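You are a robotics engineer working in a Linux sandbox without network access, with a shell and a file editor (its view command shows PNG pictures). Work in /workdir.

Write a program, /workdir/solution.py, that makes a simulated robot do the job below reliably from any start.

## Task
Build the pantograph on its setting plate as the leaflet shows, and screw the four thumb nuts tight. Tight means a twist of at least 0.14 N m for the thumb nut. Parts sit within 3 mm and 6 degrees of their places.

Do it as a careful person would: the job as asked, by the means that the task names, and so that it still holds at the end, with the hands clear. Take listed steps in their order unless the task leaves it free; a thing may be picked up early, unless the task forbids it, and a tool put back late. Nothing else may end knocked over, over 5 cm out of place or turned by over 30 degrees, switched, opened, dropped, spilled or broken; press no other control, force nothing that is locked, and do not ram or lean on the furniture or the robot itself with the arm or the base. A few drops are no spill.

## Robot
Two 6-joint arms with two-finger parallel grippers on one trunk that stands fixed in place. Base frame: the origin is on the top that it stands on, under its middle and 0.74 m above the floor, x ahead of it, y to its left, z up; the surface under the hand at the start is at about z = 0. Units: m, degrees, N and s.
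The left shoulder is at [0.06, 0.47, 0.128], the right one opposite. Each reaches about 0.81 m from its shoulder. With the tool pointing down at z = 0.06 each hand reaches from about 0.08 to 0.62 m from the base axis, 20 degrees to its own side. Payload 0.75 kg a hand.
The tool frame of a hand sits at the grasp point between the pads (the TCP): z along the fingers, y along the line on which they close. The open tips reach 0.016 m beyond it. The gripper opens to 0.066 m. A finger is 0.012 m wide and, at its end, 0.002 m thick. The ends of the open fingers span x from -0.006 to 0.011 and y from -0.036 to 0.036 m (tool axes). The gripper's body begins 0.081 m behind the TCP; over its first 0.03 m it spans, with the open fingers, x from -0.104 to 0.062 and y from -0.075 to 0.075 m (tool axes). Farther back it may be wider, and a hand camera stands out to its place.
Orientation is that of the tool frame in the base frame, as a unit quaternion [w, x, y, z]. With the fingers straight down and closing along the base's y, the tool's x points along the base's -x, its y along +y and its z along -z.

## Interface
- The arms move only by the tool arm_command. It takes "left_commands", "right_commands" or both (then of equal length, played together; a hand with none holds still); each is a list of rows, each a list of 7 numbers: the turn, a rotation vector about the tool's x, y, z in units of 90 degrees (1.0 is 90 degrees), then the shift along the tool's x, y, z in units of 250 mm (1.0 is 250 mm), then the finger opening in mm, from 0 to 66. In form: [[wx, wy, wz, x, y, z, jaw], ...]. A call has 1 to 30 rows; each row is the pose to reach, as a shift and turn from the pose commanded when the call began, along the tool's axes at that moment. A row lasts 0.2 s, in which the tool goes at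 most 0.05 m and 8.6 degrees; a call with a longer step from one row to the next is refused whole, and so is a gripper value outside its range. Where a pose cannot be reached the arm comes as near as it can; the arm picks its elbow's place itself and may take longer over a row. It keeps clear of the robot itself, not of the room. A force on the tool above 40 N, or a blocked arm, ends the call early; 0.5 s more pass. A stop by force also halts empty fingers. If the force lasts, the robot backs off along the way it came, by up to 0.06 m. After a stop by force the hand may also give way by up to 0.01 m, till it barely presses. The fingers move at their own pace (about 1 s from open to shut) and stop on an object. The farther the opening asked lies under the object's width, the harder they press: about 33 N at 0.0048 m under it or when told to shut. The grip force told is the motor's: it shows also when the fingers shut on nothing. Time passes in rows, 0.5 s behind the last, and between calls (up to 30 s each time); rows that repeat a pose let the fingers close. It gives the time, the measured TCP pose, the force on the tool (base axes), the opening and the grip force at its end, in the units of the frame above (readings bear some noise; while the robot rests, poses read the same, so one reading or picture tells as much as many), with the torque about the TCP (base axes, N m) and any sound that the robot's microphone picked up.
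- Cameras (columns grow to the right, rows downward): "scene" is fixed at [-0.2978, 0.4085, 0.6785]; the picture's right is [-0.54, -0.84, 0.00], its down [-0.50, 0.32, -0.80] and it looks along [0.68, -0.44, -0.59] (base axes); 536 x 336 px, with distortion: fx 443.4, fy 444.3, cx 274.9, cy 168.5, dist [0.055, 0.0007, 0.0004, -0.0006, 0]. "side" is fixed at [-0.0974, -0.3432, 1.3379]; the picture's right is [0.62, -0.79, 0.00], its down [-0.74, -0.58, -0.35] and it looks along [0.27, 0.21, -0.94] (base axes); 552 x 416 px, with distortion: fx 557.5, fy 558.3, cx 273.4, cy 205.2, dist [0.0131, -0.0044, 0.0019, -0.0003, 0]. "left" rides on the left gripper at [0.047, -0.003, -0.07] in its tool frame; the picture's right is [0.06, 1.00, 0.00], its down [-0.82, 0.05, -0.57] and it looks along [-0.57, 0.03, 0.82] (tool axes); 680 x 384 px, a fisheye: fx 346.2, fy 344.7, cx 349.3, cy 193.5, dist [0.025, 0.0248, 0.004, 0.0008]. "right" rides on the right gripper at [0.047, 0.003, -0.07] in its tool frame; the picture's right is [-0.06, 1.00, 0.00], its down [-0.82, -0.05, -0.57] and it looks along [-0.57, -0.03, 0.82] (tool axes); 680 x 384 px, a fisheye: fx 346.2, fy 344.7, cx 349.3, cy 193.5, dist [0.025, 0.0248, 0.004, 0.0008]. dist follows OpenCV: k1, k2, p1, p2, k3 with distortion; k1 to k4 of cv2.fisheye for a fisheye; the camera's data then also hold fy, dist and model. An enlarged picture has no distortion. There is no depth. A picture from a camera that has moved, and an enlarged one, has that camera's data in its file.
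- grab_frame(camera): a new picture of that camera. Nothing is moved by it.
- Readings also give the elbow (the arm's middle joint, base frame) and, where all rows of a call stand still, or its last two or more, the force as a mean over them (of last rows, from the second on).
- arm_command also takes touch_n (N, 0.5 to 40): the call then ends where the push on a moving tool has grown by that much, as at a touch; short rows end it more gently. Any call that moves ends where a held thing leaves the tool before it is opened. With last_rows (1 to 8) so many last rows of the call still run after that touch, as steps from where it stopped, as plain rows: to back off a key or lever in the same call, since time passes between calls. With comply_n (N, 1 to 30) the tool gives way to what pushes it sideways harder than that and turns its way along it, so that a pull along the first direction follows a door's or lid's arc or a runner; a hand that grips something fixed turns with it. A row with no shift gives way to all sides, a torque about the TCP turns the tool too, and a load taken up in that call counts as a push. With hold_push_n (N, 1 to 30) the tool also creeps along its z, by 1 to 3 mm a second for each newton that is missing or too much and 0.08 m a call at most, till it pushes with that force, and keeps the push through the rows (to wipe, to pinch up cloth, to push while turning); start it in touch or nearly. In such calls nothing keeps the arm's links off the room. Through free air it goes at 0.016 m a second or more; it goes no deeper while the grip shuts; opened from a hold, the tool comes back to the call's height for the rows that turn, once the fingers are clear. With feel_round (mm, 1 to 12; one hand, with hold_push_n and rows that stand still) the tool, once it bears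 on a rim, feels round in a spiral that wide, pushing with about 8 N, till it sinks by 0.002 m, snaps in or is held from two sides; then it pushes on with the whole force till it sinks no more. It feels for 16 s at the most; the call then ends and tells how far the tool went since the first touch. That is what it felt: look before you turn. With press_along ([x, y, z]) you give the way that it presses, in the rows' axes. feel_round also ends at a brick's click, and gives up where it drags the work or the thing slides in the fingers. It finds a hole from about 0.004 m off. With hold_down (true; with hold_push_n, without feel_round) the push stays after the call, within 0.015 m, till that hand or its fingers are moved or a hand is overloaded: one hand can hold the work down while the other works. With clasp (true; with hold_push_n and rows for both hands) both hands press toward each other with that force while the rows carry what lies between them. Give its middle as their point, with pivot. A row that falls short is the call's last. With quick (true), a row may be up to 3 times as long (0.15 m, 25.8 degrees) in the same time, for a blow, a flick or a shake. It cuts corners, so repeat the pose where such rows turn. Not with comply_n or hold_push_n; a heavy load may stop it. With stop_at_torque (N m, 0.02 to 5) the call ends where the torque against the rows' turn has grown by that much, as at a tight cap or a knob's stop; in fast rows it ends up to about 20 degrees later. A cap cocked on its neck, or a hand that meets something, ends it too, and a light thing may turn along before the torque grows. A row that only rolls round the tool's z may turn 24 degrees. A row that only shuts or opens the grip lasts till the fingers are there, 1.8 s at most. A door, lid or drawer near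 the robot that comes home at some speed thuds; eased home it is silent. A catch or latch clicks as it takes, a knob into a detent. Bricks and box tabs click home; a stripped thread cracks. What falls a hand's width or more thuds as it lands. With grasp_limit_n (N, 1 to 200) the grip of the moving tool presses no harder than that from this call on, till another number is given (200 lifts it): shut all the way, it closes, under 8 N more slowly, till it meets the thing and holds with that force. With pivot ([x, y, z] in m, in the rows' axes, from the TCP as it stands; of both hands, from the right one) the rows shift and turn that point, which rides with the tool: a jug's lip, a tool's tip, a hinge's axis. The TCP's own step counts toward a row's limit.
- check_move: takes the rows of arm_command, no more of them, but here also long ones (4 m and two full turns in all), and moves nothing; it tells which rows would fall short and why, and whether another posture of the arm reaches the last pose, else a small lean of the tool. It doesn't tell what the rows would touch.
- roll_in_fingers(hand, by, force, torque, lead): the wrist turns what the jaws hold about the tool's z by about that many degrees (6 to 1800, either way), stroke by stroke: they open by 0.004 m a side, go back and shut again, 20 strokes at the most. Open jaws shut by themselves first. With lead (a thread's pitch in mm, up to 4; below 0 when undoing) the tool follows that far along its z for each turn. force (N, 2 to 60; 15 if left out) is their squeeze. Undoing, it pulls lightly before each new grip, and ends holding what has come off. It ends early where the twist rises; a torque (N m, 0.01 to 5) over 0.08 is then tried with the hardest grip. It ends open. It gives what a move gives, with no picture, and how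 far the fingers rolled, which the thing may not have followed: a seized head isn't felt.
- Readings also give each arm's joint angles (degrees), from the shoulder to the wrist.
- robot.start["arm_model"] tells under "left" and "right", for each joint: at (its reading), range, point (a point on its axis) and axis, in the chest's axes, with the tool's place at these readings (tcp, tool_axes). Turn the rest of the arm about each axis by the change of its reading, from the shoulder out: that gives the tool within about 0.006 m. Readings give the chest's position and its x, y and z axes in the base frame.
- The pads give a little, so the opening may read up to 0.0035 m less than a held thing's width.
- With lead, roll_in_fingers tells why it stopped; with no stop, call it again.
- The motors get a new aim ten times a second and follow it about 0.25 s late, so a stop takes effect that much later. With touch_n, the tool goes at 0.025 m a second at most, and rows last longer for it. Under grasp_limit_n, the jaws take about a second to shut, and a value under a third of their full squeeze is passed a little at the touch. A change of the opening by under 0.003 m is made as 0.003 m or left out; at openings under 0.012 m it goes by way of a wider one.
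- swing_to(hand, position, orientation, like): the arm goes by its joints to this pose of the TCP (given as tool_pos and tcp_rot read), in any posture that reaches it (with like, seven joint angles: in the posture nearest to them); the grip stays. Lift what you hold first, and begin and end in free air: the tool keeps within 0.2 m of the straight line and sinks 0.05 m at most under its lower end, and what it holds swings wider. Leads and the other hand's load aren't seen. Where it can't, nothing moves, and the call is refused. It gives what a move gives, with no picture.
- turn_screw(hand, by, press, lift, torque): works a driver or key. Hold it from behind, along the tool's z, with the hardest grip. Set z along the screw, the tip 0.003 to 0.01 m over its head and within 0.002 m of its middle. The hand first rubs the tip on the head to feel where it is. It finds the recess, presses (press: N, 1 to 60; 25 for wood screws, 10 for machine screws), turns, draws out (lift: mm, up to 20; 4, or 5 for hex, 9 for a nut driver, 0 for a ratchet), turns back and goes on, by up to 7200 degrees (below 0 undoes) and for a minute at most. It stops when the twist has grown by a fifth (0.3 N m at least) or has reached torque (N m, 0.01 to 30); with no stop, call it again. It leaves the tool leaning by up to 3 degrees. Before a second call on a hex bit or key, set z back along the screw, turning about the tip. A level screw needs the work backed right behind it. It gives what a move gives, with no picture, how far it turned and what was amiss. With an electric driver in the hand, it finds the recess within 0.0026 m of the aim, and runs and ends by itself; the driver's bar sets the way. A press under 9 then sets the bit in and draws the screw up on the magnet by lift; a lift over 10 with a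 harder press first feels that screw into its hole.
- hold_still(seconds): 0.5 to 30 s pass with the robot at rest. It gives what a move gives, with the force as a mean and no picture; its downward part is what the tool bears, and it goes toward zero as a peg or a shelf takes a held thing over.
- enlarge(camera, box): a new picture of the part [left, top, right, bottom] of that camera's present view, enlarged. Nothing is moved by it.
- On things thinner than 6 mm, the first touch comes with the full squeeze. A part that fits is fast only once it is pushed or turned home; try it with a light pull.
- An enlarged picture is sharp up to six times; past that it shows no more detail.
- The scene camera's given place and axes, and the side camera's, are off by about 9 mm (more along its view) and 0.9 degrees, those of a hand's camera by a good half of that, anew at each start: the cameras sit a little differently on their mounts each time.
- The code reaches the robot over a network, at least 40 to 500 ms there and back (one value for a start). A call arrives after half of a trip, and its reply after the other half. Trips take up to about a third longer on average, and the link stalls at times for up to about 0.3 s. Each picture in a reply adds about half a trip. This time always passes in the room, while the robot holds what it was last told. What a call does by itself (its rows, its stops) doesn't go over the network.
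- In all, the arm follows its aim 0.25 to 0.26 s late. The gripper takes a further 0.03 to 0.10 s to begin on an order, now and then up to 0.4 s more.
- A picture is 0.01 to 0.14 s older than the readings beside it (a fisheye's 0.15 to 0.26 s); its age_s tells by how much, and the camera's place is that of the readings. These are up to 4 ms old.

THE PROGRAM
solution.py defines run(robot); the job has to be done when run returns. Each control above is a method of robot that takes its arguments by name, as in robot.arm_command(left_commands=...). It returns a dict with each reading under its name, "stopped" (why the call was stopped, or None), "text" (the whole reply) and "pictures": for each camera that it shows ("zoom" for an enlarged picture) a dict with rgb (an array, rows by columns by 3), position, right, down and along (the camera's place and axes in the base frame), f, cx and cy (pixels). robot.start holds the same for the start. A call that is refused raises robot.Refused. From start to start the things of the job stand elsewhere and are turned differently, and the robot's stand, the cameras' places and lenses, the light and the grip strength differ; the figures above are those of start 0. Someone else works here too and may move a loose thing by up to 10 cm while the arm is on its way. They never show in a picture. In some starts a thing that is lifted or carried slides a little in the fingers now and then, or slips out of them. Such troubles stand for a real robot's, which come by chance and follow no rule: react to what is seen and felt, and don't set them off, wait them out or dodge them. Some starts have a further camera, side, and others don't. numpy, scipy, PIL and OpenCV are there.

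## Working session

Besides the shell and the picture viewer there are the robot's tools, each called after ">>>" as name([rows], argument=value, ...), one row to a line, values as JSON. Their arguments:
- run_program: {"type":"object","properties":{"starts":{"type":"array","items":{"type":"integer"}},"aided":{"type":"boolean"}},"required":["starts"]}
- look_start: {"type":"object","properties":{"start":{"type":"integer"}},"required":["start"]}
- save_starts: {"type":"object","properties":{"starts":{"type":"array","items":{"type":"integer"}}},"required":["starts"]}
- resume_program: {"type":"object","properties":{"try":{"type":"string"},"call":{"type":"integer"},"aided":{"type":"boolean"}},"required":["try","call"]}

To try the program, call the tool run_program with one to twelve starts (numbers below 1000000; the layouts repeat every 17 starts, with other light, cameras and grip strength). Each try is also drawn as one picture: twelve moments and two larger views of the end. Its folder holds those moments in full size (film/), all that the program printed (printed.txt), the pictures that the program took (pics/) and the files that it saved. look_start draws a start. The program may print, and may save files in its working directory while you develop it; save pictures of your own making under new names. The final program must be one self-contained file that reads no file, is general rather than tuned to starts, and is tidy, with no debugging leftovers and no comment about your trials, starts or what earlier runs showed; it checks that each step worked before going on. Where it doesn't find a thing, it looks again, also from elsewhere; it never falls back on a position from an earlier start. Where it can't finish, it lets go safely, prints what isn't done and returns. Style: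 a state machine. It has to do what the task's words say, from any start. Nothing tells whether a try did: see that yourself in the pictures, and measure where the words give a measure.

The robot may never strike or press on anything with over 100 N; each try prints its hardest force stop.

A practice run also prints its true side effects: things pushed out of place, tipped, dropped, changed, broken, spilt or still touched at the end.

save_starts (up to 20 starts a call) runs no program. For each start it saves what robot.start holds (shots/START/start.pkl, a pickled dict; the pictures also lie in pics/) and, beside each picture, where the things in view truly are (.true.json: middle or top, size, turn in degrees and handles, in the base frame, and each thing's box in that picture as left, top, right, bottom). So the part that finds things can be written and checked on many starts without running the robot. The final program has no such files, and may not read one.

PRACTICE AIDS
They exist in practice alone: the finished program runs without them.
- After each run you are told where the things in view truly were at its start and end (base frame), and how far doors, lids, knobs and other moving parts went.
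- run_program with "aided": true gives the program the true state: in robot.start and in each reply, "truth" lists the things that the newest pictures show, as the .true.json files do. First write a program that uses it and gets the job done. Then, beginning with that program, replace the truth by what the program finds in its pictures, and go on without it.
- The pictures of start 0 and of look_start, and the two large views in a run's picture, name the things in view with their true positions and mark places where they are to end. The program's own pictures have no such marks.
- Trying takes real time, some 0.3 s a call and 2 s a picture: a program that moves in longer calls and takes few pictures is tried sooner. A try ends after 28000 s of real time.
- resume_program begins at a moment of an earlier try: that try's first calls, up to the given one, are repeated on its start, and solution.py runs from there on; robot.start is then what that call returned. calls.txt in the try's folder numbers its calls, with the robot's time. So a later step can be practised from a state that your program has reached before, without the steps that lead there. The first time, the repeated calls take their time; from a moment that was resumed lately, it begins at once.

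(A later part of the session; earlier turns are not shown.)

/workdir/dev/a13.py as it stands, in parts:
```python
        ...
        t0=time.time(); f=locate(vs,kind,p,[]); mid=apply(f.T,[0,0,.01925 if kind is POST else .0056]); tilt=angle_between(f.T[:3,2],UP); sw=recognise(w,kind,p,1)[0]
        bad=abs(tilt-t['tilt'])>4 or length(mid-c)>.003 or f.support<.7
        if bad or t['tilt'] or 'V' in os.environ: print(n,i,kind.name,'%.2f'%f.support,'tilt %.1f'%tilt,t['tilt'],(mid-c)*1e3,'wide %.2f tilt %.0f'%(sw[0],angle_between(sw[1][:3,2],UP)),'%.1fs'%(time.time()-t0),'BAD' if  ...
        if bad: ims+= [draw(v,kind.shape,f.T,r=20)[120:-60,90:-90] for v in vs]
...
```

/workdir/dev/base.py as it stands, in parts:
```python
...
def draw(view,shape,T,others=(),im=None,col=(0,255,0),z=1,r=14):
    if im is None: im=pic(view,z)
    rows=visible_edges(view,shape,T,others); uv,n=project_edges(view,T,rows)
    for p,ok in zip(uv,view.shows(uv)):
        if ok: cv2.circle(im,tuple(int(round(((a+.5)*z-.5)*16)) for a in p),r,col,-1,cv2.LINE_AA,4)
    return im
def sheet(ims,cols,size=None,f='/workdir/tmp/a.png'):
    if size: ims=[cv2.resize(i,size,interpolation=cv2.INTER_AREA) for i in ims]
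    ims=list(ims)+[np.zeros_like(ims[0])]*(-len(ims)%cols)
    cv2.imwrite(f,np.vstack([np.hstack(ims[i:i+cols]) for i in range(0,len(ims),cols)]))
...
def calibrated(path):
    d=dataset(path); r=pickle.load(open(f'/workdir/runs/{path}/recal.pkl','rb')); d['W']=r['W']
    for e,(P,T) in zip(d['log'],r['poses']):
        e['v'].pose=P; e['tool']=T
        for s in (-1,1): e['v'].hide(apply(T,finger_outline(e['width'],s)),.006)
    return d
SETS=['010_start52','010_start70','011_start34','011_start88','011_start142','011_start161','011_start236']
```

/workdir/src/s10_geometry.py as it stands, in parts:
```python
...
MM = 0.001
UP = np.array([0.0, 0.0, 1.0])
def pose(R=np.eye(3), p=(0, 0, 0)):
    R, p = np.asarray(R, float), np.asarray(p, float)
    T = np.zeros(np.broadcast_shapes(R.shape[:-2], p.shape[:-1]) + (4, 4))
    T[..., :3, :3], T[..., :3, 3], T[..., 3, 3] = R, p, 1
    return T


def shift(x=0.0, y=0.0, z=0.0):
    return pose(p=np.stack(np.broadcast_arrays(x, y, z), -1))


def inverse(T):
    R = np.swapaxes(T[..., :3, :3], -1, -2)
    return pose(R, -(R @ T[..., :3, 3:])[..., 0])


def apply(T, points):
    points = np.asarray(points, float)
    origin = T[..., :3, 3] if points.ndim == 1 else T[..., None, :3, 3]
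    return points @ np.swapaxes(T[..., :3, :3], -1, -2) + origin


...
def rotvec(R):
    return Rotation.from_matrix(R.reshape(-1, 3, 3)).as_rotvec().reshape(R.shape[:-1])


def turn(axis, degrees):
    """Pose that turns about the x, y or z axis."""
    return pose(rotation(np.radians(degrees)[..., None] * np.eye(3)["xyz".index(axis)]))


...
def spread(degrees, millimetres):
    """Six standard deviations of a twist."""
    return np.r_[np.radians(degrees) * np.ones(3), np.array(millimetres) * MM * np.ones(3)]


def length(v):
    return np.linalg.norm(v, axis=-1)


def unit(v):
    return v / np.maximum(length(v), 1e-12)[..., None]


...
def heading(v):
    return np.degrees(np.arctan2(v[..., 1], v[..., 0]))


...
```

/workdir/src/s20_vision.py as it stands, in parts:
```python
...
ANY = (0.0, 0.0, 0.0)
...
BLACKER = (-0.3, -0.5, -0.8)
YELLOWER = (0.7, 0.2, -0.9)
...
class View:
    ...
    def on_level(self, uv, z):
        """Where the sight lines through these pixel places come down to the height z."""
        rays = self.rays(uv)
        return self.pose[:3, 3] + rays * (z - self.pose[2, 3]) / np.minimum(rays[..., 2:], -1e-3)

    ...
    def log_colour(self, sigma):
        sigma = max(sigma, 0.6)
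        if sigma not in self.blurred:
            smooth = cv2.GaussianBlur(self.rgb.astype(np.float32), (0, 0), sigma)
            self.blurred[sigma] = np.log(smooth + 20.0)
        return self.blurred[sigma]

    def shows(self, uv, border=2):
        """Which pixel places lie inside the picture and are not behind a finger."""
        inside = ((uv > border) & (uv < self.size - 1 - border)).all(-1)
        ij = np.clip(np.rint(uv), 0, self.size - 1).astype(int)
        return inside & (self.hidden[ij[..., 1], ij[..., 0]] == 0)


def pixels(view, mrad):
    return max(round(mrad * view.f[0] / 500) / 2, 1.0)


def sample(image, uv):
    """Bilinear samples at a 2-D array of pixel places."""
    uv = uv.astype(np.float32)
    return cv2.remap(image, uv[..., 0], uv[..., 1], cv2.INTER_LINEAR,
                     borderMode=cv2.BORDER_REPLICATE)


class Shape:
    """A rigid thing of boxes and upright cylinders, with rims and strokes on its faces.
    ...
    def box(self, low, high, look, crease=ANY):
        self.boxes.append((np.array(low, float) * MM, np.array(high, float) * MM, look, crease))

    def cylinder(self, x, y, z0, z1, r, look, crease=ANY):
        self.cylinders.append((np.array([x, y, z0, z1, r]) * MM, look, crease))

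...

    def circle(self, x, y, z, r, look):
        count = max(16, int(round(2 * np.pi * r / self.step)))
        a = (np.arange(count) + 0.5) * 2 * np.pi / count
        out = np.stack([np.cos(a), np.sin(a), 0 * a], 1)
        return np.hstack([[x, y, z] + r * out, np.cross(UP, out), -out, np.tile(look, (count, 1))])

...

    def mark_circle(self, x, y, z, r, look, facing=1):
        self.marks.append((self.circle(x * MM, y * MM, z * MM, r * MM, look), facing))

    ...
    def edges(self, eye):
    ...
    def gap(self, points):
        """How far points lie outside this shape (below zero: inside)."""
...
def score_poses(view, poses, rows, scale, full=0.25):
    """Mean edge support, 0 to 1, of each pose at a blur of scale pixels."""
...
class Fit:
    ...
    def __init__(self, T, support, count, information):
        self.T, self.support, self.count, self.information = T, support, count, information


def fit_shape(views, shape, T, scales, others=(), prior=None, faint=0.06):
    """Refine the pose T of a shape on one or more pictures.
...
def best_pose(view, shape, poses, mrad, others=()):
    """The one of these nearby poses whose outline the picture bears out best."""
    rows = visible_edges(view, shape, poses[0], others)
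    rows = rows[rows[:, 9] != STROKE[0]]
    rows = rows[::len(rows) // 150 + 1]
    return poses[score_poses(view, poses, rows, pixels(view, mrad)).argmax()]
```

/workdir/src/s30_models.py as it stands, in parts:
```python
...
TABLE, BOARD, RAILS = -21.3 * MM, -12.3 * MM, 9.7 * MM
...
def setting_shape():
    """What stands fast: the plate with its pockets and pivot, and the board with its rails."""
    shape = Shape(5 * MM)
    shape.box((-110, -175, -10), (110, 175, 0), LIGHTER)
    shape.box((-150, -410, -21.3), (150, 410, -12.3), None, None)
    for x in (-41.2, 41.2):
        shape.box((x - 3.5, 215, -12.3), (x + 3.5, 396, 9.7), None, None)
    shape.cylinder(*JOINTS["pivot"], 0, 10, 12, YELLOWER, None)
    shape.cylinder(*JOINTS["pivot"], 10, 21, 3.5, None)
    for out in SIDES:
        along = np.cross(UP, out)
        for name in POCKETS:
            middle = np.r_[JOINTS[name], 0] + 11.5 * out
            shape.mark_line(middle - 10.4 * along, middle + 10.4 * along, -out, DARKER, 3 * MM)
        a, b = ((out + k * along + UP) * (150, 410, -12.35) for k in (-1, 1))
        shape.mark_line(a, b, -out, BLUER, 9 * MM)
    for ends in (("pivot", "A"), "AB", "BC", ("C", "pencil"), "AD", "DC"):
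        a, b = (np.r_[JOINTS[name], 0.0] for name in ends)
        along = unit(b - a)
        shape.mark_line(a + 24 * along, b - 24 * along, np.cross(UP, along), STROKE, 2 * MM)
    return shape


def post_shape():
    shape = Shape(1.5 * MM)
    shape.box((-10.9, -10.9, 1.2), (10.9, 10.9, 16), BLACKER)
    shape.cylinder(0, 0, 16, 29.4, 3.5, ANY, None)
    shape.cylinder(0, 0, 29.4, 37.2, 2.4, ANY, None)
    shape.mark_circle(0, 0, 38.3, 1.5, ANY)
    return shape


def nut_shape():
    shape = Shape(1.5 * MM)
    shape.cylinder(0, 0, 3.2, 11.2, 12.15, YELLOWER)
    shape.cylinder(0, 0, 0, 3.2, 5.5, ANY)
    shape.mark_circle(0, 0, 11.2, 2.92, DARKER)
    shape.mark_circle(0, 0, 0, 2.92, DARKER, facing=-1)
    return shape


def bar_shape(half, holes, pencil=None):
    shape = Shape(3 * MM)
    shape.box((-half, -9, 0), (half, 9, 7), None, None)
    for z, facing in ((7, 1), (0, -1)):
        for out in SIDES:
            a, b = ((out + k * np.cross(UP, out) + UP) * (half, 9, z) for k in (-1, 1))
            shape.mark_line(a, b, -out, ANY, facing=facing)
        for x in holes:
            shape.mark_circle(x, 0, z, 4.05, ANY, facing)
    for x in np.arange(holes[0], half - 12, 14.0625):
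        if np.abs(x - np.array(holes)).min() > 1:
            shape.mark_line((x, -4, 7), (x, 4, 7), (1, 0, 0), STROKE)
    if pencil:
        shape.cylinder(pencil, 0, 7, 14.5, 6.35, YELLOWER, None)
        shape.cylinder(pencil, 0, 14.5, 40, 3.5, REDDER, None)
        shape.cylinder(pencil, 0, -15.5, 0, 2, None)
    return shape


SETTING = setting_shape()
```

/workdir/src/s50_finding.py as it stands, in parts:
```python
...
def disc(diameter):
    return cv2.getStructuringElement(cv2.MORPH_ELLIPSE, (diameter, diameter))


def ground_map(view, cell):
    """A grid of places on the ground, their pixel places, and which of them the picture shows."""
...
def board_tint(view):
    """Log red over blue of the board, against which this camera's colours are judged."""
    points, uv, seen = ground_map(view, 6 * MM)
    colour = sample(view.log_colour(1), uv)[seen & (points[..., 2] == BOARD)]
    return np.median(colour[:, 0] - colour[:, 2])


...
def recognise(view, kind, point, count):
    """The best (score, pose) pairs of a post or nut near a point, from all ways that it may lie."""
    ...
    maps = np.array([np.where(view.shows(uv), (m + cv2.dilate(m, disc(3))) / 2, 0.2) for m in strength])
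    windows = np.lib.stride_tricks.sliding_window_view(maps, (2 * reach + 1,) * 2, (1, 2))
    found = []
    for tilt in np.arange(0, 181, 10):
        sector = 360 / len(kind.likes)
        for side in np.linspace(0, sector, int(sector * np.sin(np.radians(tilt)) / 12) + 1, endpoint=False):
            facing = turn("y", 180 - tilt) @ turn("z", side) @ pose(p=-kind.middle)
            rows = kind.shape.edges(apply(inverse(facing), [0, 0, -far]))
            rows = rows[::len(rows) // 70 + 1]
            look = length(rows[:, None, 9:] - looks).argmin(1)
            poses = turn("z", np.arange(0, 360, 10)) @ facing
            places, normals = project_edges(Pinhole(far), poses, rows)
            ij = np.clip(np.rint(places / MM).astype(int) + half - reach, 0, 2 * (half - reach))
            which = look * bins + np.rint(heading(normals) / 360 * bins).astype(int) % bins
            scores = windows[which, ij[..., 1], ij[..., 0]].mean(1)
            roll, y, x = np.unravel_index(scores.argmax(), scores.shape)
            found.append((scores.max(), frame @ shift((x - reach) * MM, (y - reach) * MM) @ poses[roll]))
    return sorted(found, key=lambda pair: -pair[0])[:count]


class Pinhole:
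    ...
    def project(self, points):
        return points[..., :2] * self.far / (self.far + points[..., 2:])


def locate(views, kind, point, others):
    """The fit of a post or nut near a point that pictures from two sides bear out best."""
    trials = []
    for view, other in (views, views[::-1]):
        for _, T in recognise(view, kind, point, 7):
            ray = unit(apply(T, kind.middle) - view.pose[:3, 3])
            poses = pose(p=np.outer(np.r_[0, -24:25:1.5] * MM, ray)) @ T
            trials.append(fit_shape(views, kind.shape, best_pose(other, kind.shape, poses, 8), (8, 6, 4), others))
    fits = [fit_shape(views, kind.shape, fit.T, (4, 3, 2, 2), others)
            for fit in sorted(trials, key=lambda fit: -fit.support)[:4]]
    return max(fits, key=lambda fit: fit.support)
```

View /workdir/tmp/a.png

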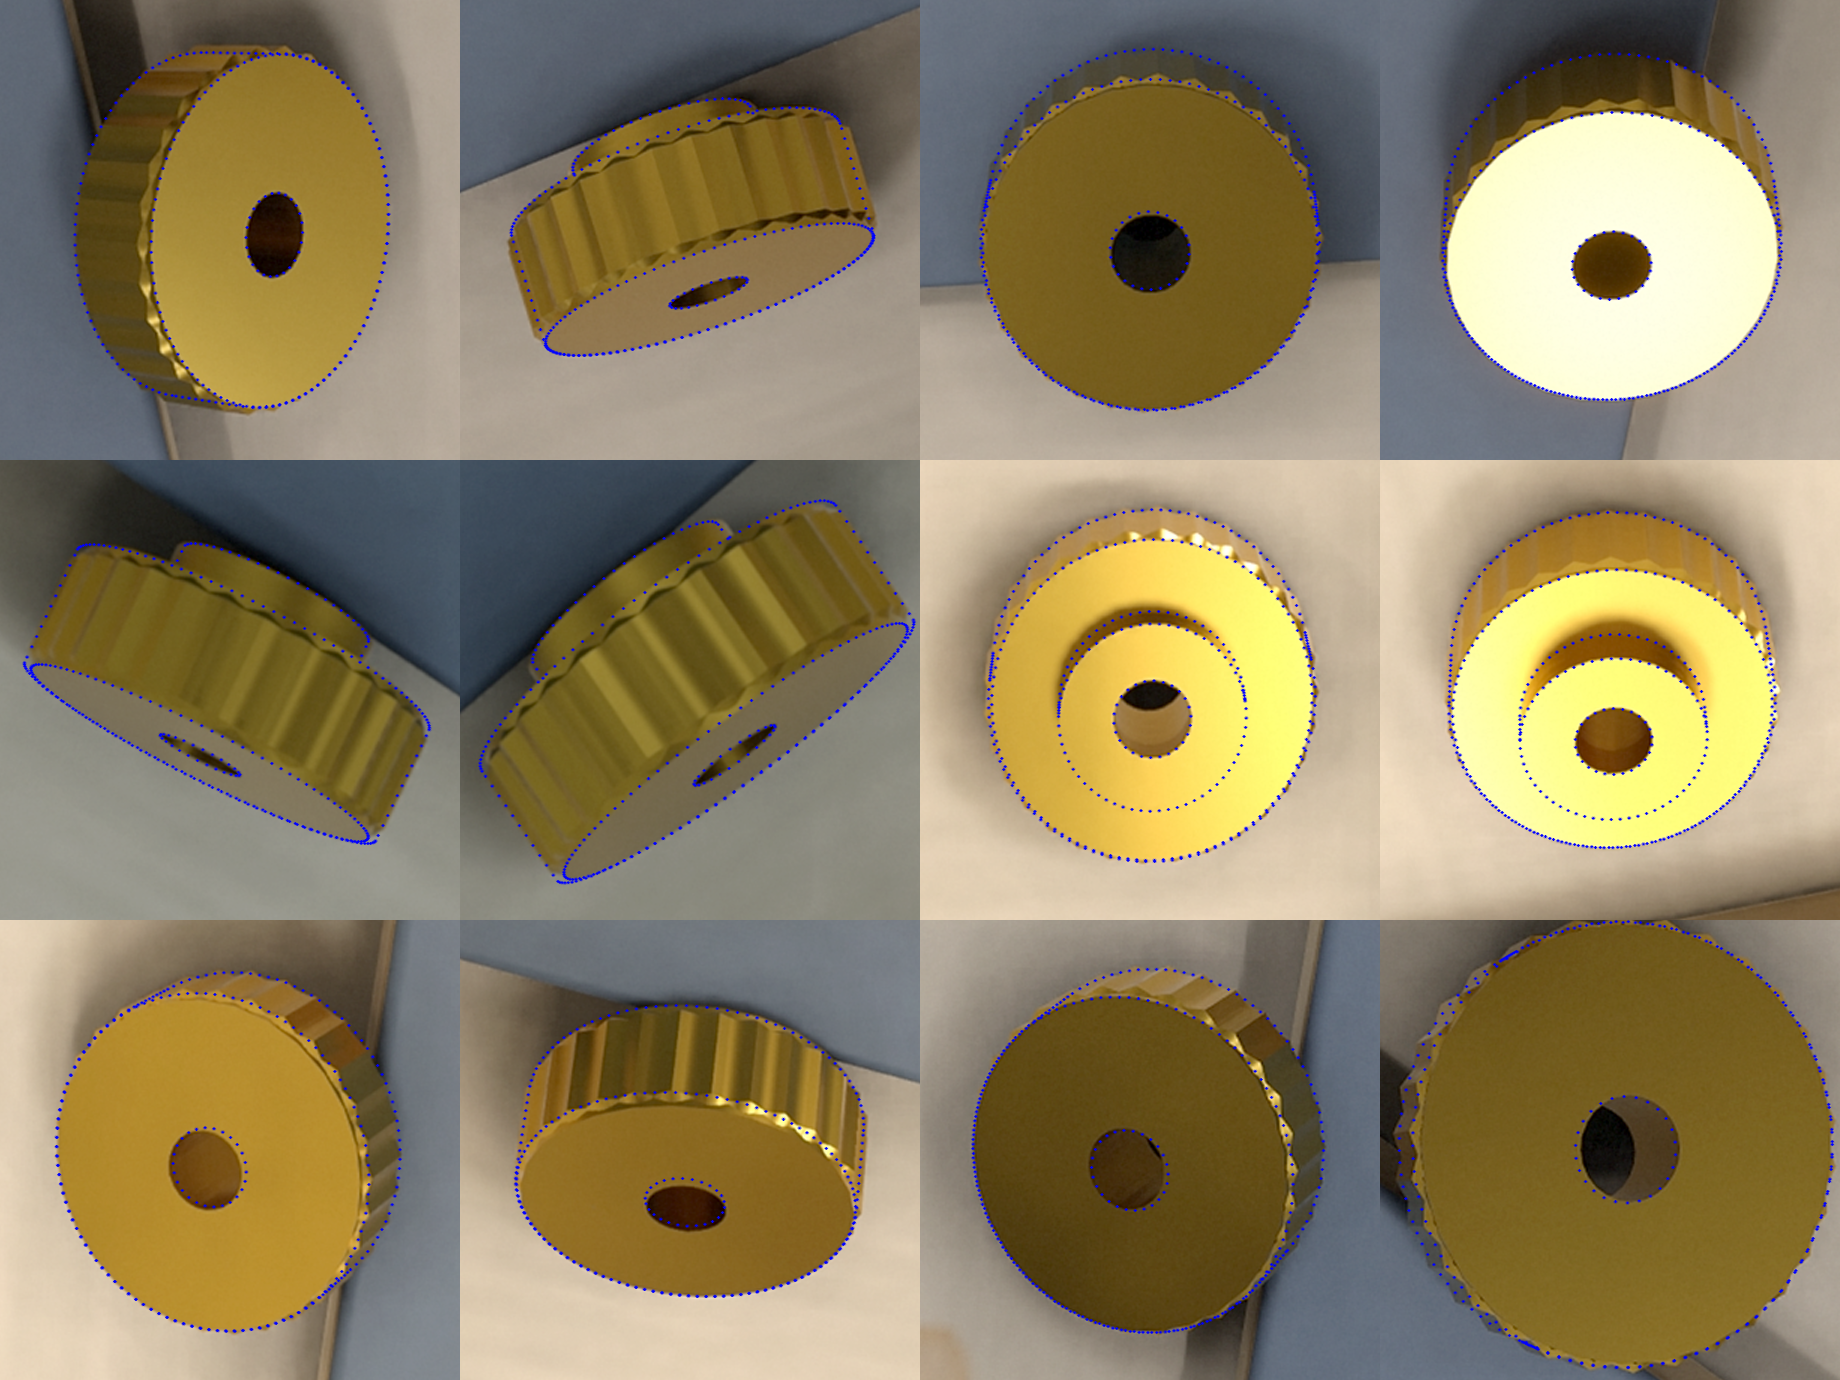

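```bash
cd /workdir && python3 - <<'EOF'
p='/workdir/src/s30_models.py'; s=open(p).read()
a=s.index("def post_shape"); b=s.index("def bar_shape")
s=s[:a]+'''def post_shape():
    shape = Shape(1.5 * MM)
    shape.box((-10.9, -10.9, 1.2), (10.9, 10.9, 16), BLACKER)
    shape.box((-9.5, -9.5, 0), (9.5, 9.5, 1.2), None, None)
    shape.cylinder(0, 0, 16, 29.4, 3.5, ANY, None)
    shape.cylinder(0, 0, 29.4, 37.2, 2.4, ANY, None)
    shape.mark_circle(0, 0, 38.3, 1.5, ANY)
    return shape


def nut_shape():
    shape = Shape(1.5 * MM)
    shape.cylinder(0, 0, 3.0, 11.2, 12.2, YELLOWER, None)
    shape.cylinder(0, 0, 0, 3.0, 6.9, ANY)
    for z, facing in ((11.2, 1), (0, -1)):
        shape.mark_circle(0, 0, z, 2.9, ANY, facing, count=32)
    return shape


'''+s[b:]
open(p,'w').write(s)
p='/workdir/src/s20_vision.py'; s=open(p).read()
s=s.replace('''    def circle(self, x, y, z, r, look):
        count = max(16, int(round(2 * np.pi * r / self.step)))
''','''    def circle(self, x, y, z, r, look, count=12):
        count = max(count, int(round(2 * np.pi * r / self.step)))
''')
s=s.replace('''look, facing=1):
        self.marks.append((self.circle(x * MM, y * MM, z * MM, r * MM, look), facing))''','''look, facing=1, count=12):
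        self.marks.append((self.circle(x * MM, y * MM, z * MM, r * MM, look, count), facing))''')
s=s.replace('''        self.T, self.support, self.count, self.information = T, support, count, information
''','''        self.T, self.support, self.count, self.information = T, support, count, information
        self.merit = (support - 0.4) * count
''')
open(p,'w').write(s)
p='/workdir/src/s50_finding.py'; s=open(p).read()
s=s.replace('''            rows = rows[::len(rows) // 70 + 1]
''','''            size, rows = len(rows), rows[::len(rows) // 80 + 1]
''')
s=s.replace('''            roll, y, x = np.unravel''','''            scores = (scores - 0.45) * np.sqrt(size)
            scores[apply(frame @ poses, kind.points)[..., 2].min(1) < point[2] - 0.02] = -np.inf
            roll, y, x = np.unravel''')
a=s.index("def locate")
s=s[:a]+'''def hovering(kind, T):
    """How far a part's lowest place is over the ground; below zero it would be sunk into it."""
    points = apply(T, kind.points)
    return min(SETTING.gap(points).min(), points[:, 2].min() - TABLE)


def locate(views, kind, point, others):
    """The fit of a post or nut near a point that pictures from two sides bear out best."""
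    def merit(fit):
        return fit.merit - 6 * max(-hovering(kind, fit.T) / MM - 1.5, 0)

    trials = []
    for view, other in (views, views[::-1]):
        for _, T in recognise(view, kind, point, 8):
            ray = unit(apply(T, kind.middle) - view.pose[:3, 3])
            poses = pose(p=np.outer(np.r_[0, -21:22:1.5] * MM, ray)) @ T
            trials.append(fit_shape(views, kind.shape, best_pose(other, kind.shape, poses, 8), (8, 6, 4), others))
    fits = [fit_shape(views, kind.shape, fit.T, (4, 3, 3, 3), others) for fit in sorted(trials, key=merit)[-5:]]
    return max(fits, key=merit)
'''
open(p,'w').write(s)
EOF
cd dev; sed -i 's/length(mid-c)>.003/length(mid-c)>.0055/; s/f.support<.7/f.support<.65/; s/(mid-c)\*1e3,/(mid-c)*1e3,"gap %.1f"%(hovering(kind,f.T)*1e3),/' a13.py; V=1 python3 a13.py
```

```text
010_start52 0 post 0.77 tilt 0.1 0 [-1.47 -0.29  2.05] gap 1.8 wide 4.98 tilt 4 1.5s 
010_start52 1 post 0.65 tilt 87.7 90 [-2.52 -0.54  1.45] gap 0.7 wide 4.48 tilt 90 1.5s 
010_start52 2 post 0.77 tilt 0.5 0 [-1.79 -0.7   1.83] gap 1.5 wide 5.46 tilt 3 1.5s 
010_start52 3 post 0.68 tilt 0.5 0 [-2.2  -0.92  2.12] gap 1.8 wide 4.89 tilt 5 1.4s 
010_start52 4 nut 0.93 tilt 44.1 43 [-1.73  0.59  0.34] gap -0.0 wide 5.17 tilt 49 0.7s 
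010_start52 5 nut 0.83 tilt 1.0 0 [-1.9   0.16 -0.29] gap 0.0 wide 5.29 tilt 14 0.7s 
010_start52 6 nut 0.90 tilt 1.9 0 [-1.47 -0.17  1.88] gap 2.1 wide 5.04 tilt 6 0.7s 
010_start52 7 nut 0.70 tilt 0.1 0 [-1.18  0.13  0.32] gap 0.7 wide 5.30 tilt 10 0.7s 
010_start70 0 post 0.70 tilt 0.1 0 [-0.62 -0.07  0.83] gap 0.6 wide 4.46 tilt 4 1.4s 
010_start70 1 post 0.62 tilt 0.2 0 [-1.25 -0.45  1.63] gap 1.3 wide 4.42 tilt 3 1.4s BAD
010_start70 2 post 0.73 tilt 0.5 0 [-0.33 -0.52  1.67] gap 1.3 wide 4.20 tilt 7 1.5s 
010_start70 4 nut 0.92 tilt 0.8 0 [-0.53  0.    0.7 ] gap 1.0 wide 5.22 tilt 3 0.7s 
010_start70 5 nut 0.71 tilt 3.9 0 [-0.57  0.47  1.61] gap 1.6 wide 5.30 tilt 11 0.7s 
010_start70 6 nut 0.73 tilt 2.0 0 [-0.8  -0.96  1.08] gap 1.2 wide 5.28 tilt 12 0.8s 
010_start70 7 nut 0.89 tilt 1.2 0 [-1.24  0.16  0.92] gap 1.2 wide 5.29 tilt 24 0.7s 
011_start34 0 post 0.83 tilt 30.6 31 [-0.03 -0.97  1.22] gap 1.9 wide 5.22 tilt 25 1.5s 
011_start34 1 post 0.81 tilt 0.2 0 [0.44 0.46 1.86] gap 1.6 wide 4.56 tilt 4 1.5s 
011_start34 2 post 0.81 tilt 0.4 0 [ 2.45 -0.29  0.91] gap 0.6 wide 5.36 tilt 7 1.5s 
011_start34 3 post 0.86 tilt 0.5 0 [-0.23 -0.62  2.1 ] gap 1.8 wide 5.19 tilt 5 1.5s 
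011_start34 4 nut 0.93 tilt 0.4 0 [ 1.9  -0.81  0.4 ] gap 0.7 wide 5.30 tilt 4 0.7s 
011_start34 5 nut 0.89 tilt 1.2 0 [ 0.43 -0.18  1.4 ] gap 1.7 wide 5.30 tilt 14 0.7s 
011_start34 6 nut 0.80 tilt 1.3 0 [ 1.3  -0.29  1.38] gap 1.6 wide 5.30 tilt 7 0.8s 
011_start34 7 nut 0.81 tilt 53.0 52 [0.81 1.37 1.06] gap 0.8 wide 4.71 tilt 129 0.8s 
011_start88 0 post 0.66 tilt 0.6 0 [ 2.14  0.69 -0.32] gap -0.7 wide 4.30 tilt 4 1.6s 
011_start88 1 post 0.88 tilt 0.1 0 [ 0.08 -1.36  1.53] gap 1.3 wide 5.76 tilt 3 1.5s 
011_start88 2 post 0.68 tilt 0.1 0 [ 0.94 -0.05  0.65] gap 0.4 wide 5.19 tilt 8 1.7s 
011_start88 3 post 0.85 tilt 0.5 0 [0.63 0.71 0.49] gap 0.1 wide 5.99 tilt 3 1.6s 
011_start88 4 nut 0.88 tilt 3.8 0 [ 1.45  0.56 -0.95] gap -1.0 wide 5.30 tilt 2 0.7s 
011_start88 5 nut 0.91 tilt 1.8 0 [ 1.47 -2.08  0.42] gap 0.6 wide 5.28 tilt 15 0.8s 
011_start88 6 nut 0.95 tilt 24.5 24 [0.81 1.38 0.66] gap 0.1 wide 5.25 tilt 22 0.8s 
011_start88 7 nut 0.77 tilt 179.7 180 [ 2.23  0.71 -0.21] gap 0.1 wide 5.07 tilt 3 0.8s 
011_start142 0 post 0.81 tilt 0.3 0 [-0.94  0.07  1.84] gap 1.5 wide 4.79 tilt 4 1.6s 
011_start142 1 post 0.69 tilt 31.9 31 [-1.96  0.5   0.41] gap 1.1 wide 4.91 tilt 27 1.5s 
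011_start142 2 post 0.62 tilt 0.1 0 [-1.92  0.85  1.78] gap 1.5 wide 5.02 tilt 4 1.5s BAD
011_start142 3 post 0.70 tilt 0.1 0 [-2.1   0.12  0.66] gap 0.4 wide 5.11 tilt 6 1.5s 
011_start142 4 nut 0.69 tilt 0.8 0 [-1.32  1.34  0.86] gap 1.3 wide 5.23 tilt 6 0.8s 
011_start142 5 nut 0.91 tilt 1.5 0 [-1.25  1.35 -0.16] gap 0.1 wide 5.30 tilt 16 0.8s 
011_start142 6 nut 0.90 tilt 0.5 0 [-1.55  0.2   0.88] gap 1.2 wide 5.30 tilt 13 0.8s 
011_start142 7 nut 0.88 tilt 2.5 0 [-1.95 -0.88 -0.08] gap 0.0 wide 5.30 tilt 10 0.7s 
011_start161 0 post 0.77 tilt 89.0 90 [-1.74 -1.    1.22] gap 0.8 wide 5.58 tilt 83 1.5s 
011_start161 1 post 0.70 tilt 0.1 0 [-2.84 -0.02  1.95] gap 1.7 wide 4.92 tilt 7 1.5s 
011_start161 2 post 0.75 tilt 0.2 0 [-3.35 -0.14  1.77] gap 1.5 wide 3.99 tilt 4 1.5s 
011_start161 3 post 0.74 tilt 0.7 0 [-3.98  1.09  0.86] gap 0.6 wide 4.68 tilt 6 1.5s 
011_start161 4 nut 0.85 tilt 0.6 0 [-3.18  1.62  0.89] gap 1.2 wide 5.30 tilt 5 0.7s 
011_start161 5 nut 0.89 tilt 0.5 0 [-2.27  0.26 -0.18] gap 0.2 wide 5.30 tilt 11 0.8s 
011_start161 6 nut 0.91 tilt 1.6 0 [-2.43  0.78  1.53] gap 1.7 wide 5.30 tilt 3 0.8s 
011_start161 7 nut 0.72 tilt 1.0 0 [-1.72  0.84 -0.17] gap 0.1 wide 5.30 tilt 12 0.8s 
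011_start236 0 post 0.76 tilt 89.2 90 [1.49 1.6  2.27] gap 2.0 wide 4.81 tilt 89 1.5s 
011_start236 1 post 0.80 tilt 0.2 0 [2.02 1.26 2.52] gap 2.2 wide 5.02 tilt 4 1.4s 
011_start236 2 post 0.71 tilt 0.4 0 [1.38 1.55 1.32] gap 1.0 wide 6.13 tilt 2 1.4s 
011_start236 3 post 0.68 tilt 0.5 0 [2.64 1.6  1.23] gap 0.9 wide 5.53 tilt 9 1.5s 
011_start236 4 nut 0.82 tilt 3.8 0 [ 1.44 -0.41  1.4 ] gap 1.4 wide 5.30 tilt 12 0.7s 
011_start236 5 nut 0.73 tilt 18.5 23 [ 0.96 -0.62  1.73] gap 1.6 wide 5.25 tilt 37 0.8s BAD
011_start236 6 nut 0.91 tilt 0.8 0 [1.17 1.66 0.38] gap 0.7 wide 5.30 tilt 11 0.8s 
011_start236 7 nut 0.89 tilt 0.7 0 [1.55 0.52 0.86] gap 1.2 wide 5.30 tilt 20 0.7s 
```

```bash
cd /workdir && sed -i 's/TABLE, BOARD, RAILS = .*/TABLE, BOARD, RAILS = -21 * MM, -12 * MM, 10 * MM/; s/(-150, -410, -21.3), (150, 410, -12.3)/(-149, -409, -21), (149, 409, -12)/; s/215, -12.3), (x + 3.5, 396, 9.7)/215, -12), (x + 3.5, 396, 10)/; s/(150, 410, -12.35)/(150, 410, -12.6)/' src/s30_models.py && python3 - <<'EOF'
p='/workdir/src/s30_models.py'; s=open(p).read()
s=s.replace("shape.box((-149, -409, -21), (149, 409, -12), None, None)","shape.box((-149.4, -409.4, -21), (149.4, 409.4, -12), None, None)")
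open(p,'w').write(s)
EOF
cat >> src/s50_finding.py <<'EOF'


def notice_holes(view, tint):
    """Pixel places of dark round spots with wood all round them."""
    cell = 1.25 * MM
    points = ground_map(view, cell)[0]
    points[..., 2] = RAILS + 7 * MM
    uv = view.project(points)
    colour = sample(view.log_colour(0.8), uv)
    red = np.where(view.shows(uv), colour[..., 0], 0).astype(np.float32)
    ring = np.zeros((11, 11), np.uint8)
    cv2.circle(ring, (5, 5), 5, 1)
    warmth = cv2.erode(colour[..., 0] - colour[..., 2] - np.float32(tint), ring)
    depth = cv2.erode(red, ring) - cv2.blur(red, (3, 3))
    peaks = (depth > 0.12) & (depth >= cv2.dilate(depth, disc(13))) & (warmth > 0.1) & (red > 0)
    return uv[peaks][np.argsort(-depth[peaks])[:25]]


def fit_bar(views, kind, T, others, scales=(12, 8, 6, 4, 3, 3)):
    return fit_shape(views, kind.shape, T, scales, others, (T, np.eye(4), spread((1.0, 6, 6), 12)))


def overlap(kind, T, other, place):
    """Whether two bars would lie along each other."""
    inside = other.shape.gap(apply(inverse(place) @ T, kind.points)) < 8 * MM
    return inside.mean() > 0.35


def find_bars(views, tint, others):
    """(kind, pose) of all bars that the pictures show, found by their pairs of holes."""
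    holes = [(view, notice_holes(view, tint)) for view in views]
    guesses = []
    for level in (17 * MM, 6 * MM, -8 * MM):
        points = np.vstack([view.on_level(uv, level) for view, uv in holes])
        for i, j in np.argwhere(np.abs(length(points[:, None] - points) - 0.1125) < 6 * MM):
            middle = pose(p=(points[i] + points[j]) / 2) @ turn("z", heading(points[j] - points[i]))
            guesses += [(kind, middle @ shift(-(kind.holes[0] + 56.25) * MM, 0, -7 * MM)) for kind in BARS]
    fits = []
    for kind in BARS:
        poses = np.array([T for other, T in guesses if other is kind]).reshape(-1, 4, 4)
        if not len(poses):
            continue
        rows = kind.shape.edges(UP)[::2]
        scores = sum(score_poses(view, poses, rows, pixels(view, 7)) for view in views)
        for _ in range(8):
            T = poses[scores.argmax()]
            fits.append((kind, fit_bar(views, kind, T, others)))
            scores[(length(poses[:, :3, 3] - T[:3, 3]) < 0.02) & (poses[:, :3, 0] @ T[:3, 0] > 0.98)] = 0
    bars = []
    for kind, fit in sorted(fits, key=lambda pair: (0.6 - pair[1].support) * pair[1].count):
        if fit.support > 0.62 and not any(overlap(kind, fit.T, *bar) or overlap(*bar, kind, fit.T) for bar in bars):
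            bars.append((kind, fit.T))
    return bars
EOF
cd dev; python3 recal.py 010_start52 010_start70 011_start34 011_start88 011_start142 011_start161 011_start236 | cut -c1-18,90-; cat > a15.py <<'EOF'
from base import *
for n in sys.argv[1:] or SETS:
    d=calibrated(n); tint=board_tint(d['log'][0]['v']); vs=[e['v'] for e in d['log'] if e['tag']=='bars']; t0=time.time()
    bars=find_bars(vs,tint,[]); print(n,[len(notice_holes(v,tint)) for v in vs],'%.1fs'%(time.time()-t0))
    for k,T in bars: print('   ',k.name,T[:3,3]*1e3,np.degrees(rotvec(T[:3,:3])),'%.2f'%fit_bar(vs,k,T,[]).support)
EOF
python3 a15.py
```

```text
010_start52 left 0 F1 0.95/0.2 0.93/0.2 0.84/0.1 [ 0.14  0.21 -0.58  3.27  0.99  2.71] z -0.3 3s
010_start52 right 0 F1 0.98/0.1 0.90/0.4 0.98/0.4 0.97/0.2 [ 0.23 -0.35  0.2   2.36  0.26  0.95] z 0.2 3s
010_start70 left 0 F1 0.94/0.3 0.97/0.3 0.77/0.3 [ 0.    0.14 -0.19  0.85  2.28 -2.21] z -0.2 3s
010_start70 right 2 F1 0.97/0.1 0.86/0.5 0.97/0.2 0.97/0.2 [-0.04 -0.24  0.35  1.43 -0.08 -0.81] z 0.4 3s
011_start34 left 0 F1 0.94/0.3 0.92/0.6 0.78/0.3 [-0.17  0.51 -0.37  4.61  0.32 -2.78] z -0.1 3s
011_start34 right 1 F1 0.97/0.1 0.82/0.2 0.97/0.5 0.91/0.2 [ 0.01 -0.18 -0.24 -0.81 -2.23 -1.69] z -0.2 3s
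011_start88 left 0 F1 0.96/0.2 0.95/0.1 0.76/0.3 [-0.01 -0.45  0.82  0.44 -1.14 -1.92] z 0.5 3s
011_start88 right .1 F1 0.89/0.1 0.87/0.2 0.91/0.4 0.96/0.3 [-0.09 -0.1   0.38 -1.73 -0.62 -3.06] z 0.3 3s
011_start142 left 1 F1 0.94/0.3 0.96/0.3 0.98/0.1 [-0.02 -0.07  0.13  0.67 -0.31  3.11] z 0.2 3s
011_start142 right0.2 F1 0.98/0.1 0.89/0.2 0.97/0.2 0.99/0.1 [-0.12  0.28 -0.36  2.79  3.63 -0.32] z 0.1 3s
011_start161 left 1 F1 0.96/0.1 0.99/0.1 0.99/0.1 [-0.   -0.14  0.01 -0.44  0.09  4.32] z 0.0 3s
011_start161 right.1 F1 0.98/0.1 0.86/0.1 0.98/0.1 0.97/0.1 [ 0.03  0.03 -0.1  -0.8  -3.25 -2.13] z 0.0 3s
011_start236 left .1 F1 0.93/0.3 0.96/0.4 0.75/0.3 [ 0.3  -0.32  0.03  1.07  0.19 -1.21] z -0.4 3s
011_start236 right.1 F1 0.99/0.1 0.88/0.4 0.97/0.5 0.99/0.1 [ 0.01 -0.41  0.1   2.43  0.02  1.1 ] z -0.1 3s
010_start52 [9, 6, 6] 1.9s
    long bar [ -0.28 329.83  10.84] [ 0.09 -0.04 -0.01] 0.96
    short bar [ -0.16 377.47  11.21] [ -0.33   0.46 179.98] 0.98
    short bar [  0.   235.22  10.93] [0.03 0.38 0.05] 0.96
010_start70 [9, 6, 7] 1.8s
    long bar [ -0.21 330.52   9.56] [0.11 0.18 0.03] 1.00
    short bar [ -0.07 378.36  10.02] [-0.52  0.03  0.04] 0.99
    short bar [ -0.05 235.49   9.53] [  0.22  -0.41 180.  ] 0.98
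011_start34 [10, 6, 6] 1.9s
    long bar [ -0.17 330.61  10.51] [0.63 0.34 0.01] 0.95
    short bar [ -0.13 378.33  10.76] [0.14 0.77 0.21] 0.96
    short bar [ -0.24 235.88  10.58] [   0.21   -0.49 -179.98] 0.91
011_start88 [8, 7, 6] 1.8s
    long bar [ -0.28 330.21   9.44] [  -0.03   -0.31 -179.96] 0.99
    short bar [ -0.35 378.21   9.58] [ -0.35   0.58 179.98] 0.97
    short bar [ -0.2  235.11   9.42] [ 0.08 -0.43  0.09] 0.98
011_start142 [10, 8, 6] 1.8s
    long bar [ -0.03 330.38   9.4 ] [  -0.32    0.66 -179.98] 0.98
    short bar [ -0.1  378.33   9.68] [  -0.48   -0.07 -179.87] 0.99
    short bar [ -0.06 235.02   9.03] [-0.09  0.29 -0.11] 0.97
011_start161 [9, 8, 8] 1.8s
    long bar [ -0.09 330.2    9.37] [   0.16   -0.24 -179.96] 0.99
    short bar [ -0.14 378.19   9.59] [  -0.3    -0.64 -179.85] 0.97
    short bar [ -0.03 234.97   9.37] [0.31 0.64 0.01] 0.95
011_start236 [10, 7, 11] 1.9s
    pencil bar [-12.41 282.03   9.73] [-0.33 -0.53 -0.05] 0.92
    long bar [ -0.4  330.36   9.47] [ -0.35   0.18 179.93] 0.93
    short bar [ -0.3  378.17   9.93] [  -0.26   -0.52 -179.88] 0.97
    short bar [ -0.29 235.2    9.14] [0.03 0.56 0.07] 0.95
```

```bash
cd /workdir/dev; cat > a16.py <<'EOF'
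from base import *
def leaflet_shape():
    s=Shape(6*MM); s.box((0,-210,0),(1,210,297),ANY,None); return s
ims=[]
for n in ('010_start52','011_start88','011_start161'):
    d=calibrated(n); t=[t for t in d['things'] if 'leaf' in t['name']][0]; lf=apply(d['W'],t['centre']); print(t,lf)
    T=shift(lf[0]-.08,lf[1],TABLE)@turn('y',27)
    es=[e for e in d['log'] if e['v'].fisheye and e['arm']=='right']
    for e in (es[0],es[2],es[10]): ims.append(draw(e['v'],leaflet_shape(),T,col=(0,0,255)))
sheet(ims,3)
EOF
python3 a16.py
```

```text
{'name': 'pantograph leaflet', 'centre': [0.625, -0.135, 0.133], 'size': [0.42, 0.193, 0.265], 'yaw': -94.0, 'tilt': 0, 'foot_top_z': [0.0, 0.265], 'box': [177, 118, 214, 262]} [ 0.28 -0.08  0.11]
{'name': 'pantograph leaflet', 'centre': [0.604, 0.007, 0.133], 'size': [0.42, 0.193, 0.265], 'yaw': -87.0, 'tilt': 0, 'foot_top_z': [0.0, 0.265], 'box': [320, 196, 442, 349]} [0.27 0.01 0.11]
{'name': 'pantograph leaflet', 'centre': [0.621, 0.007, 0.133], 'size': [0.42, 0.193, 0.265], 'yaw': -89.0, 'tilt': 0, 'foot_top_z': [0.0, 0.265], 'box': [147, 127, 235, 248]} [0.28 0.03 0.11]
```

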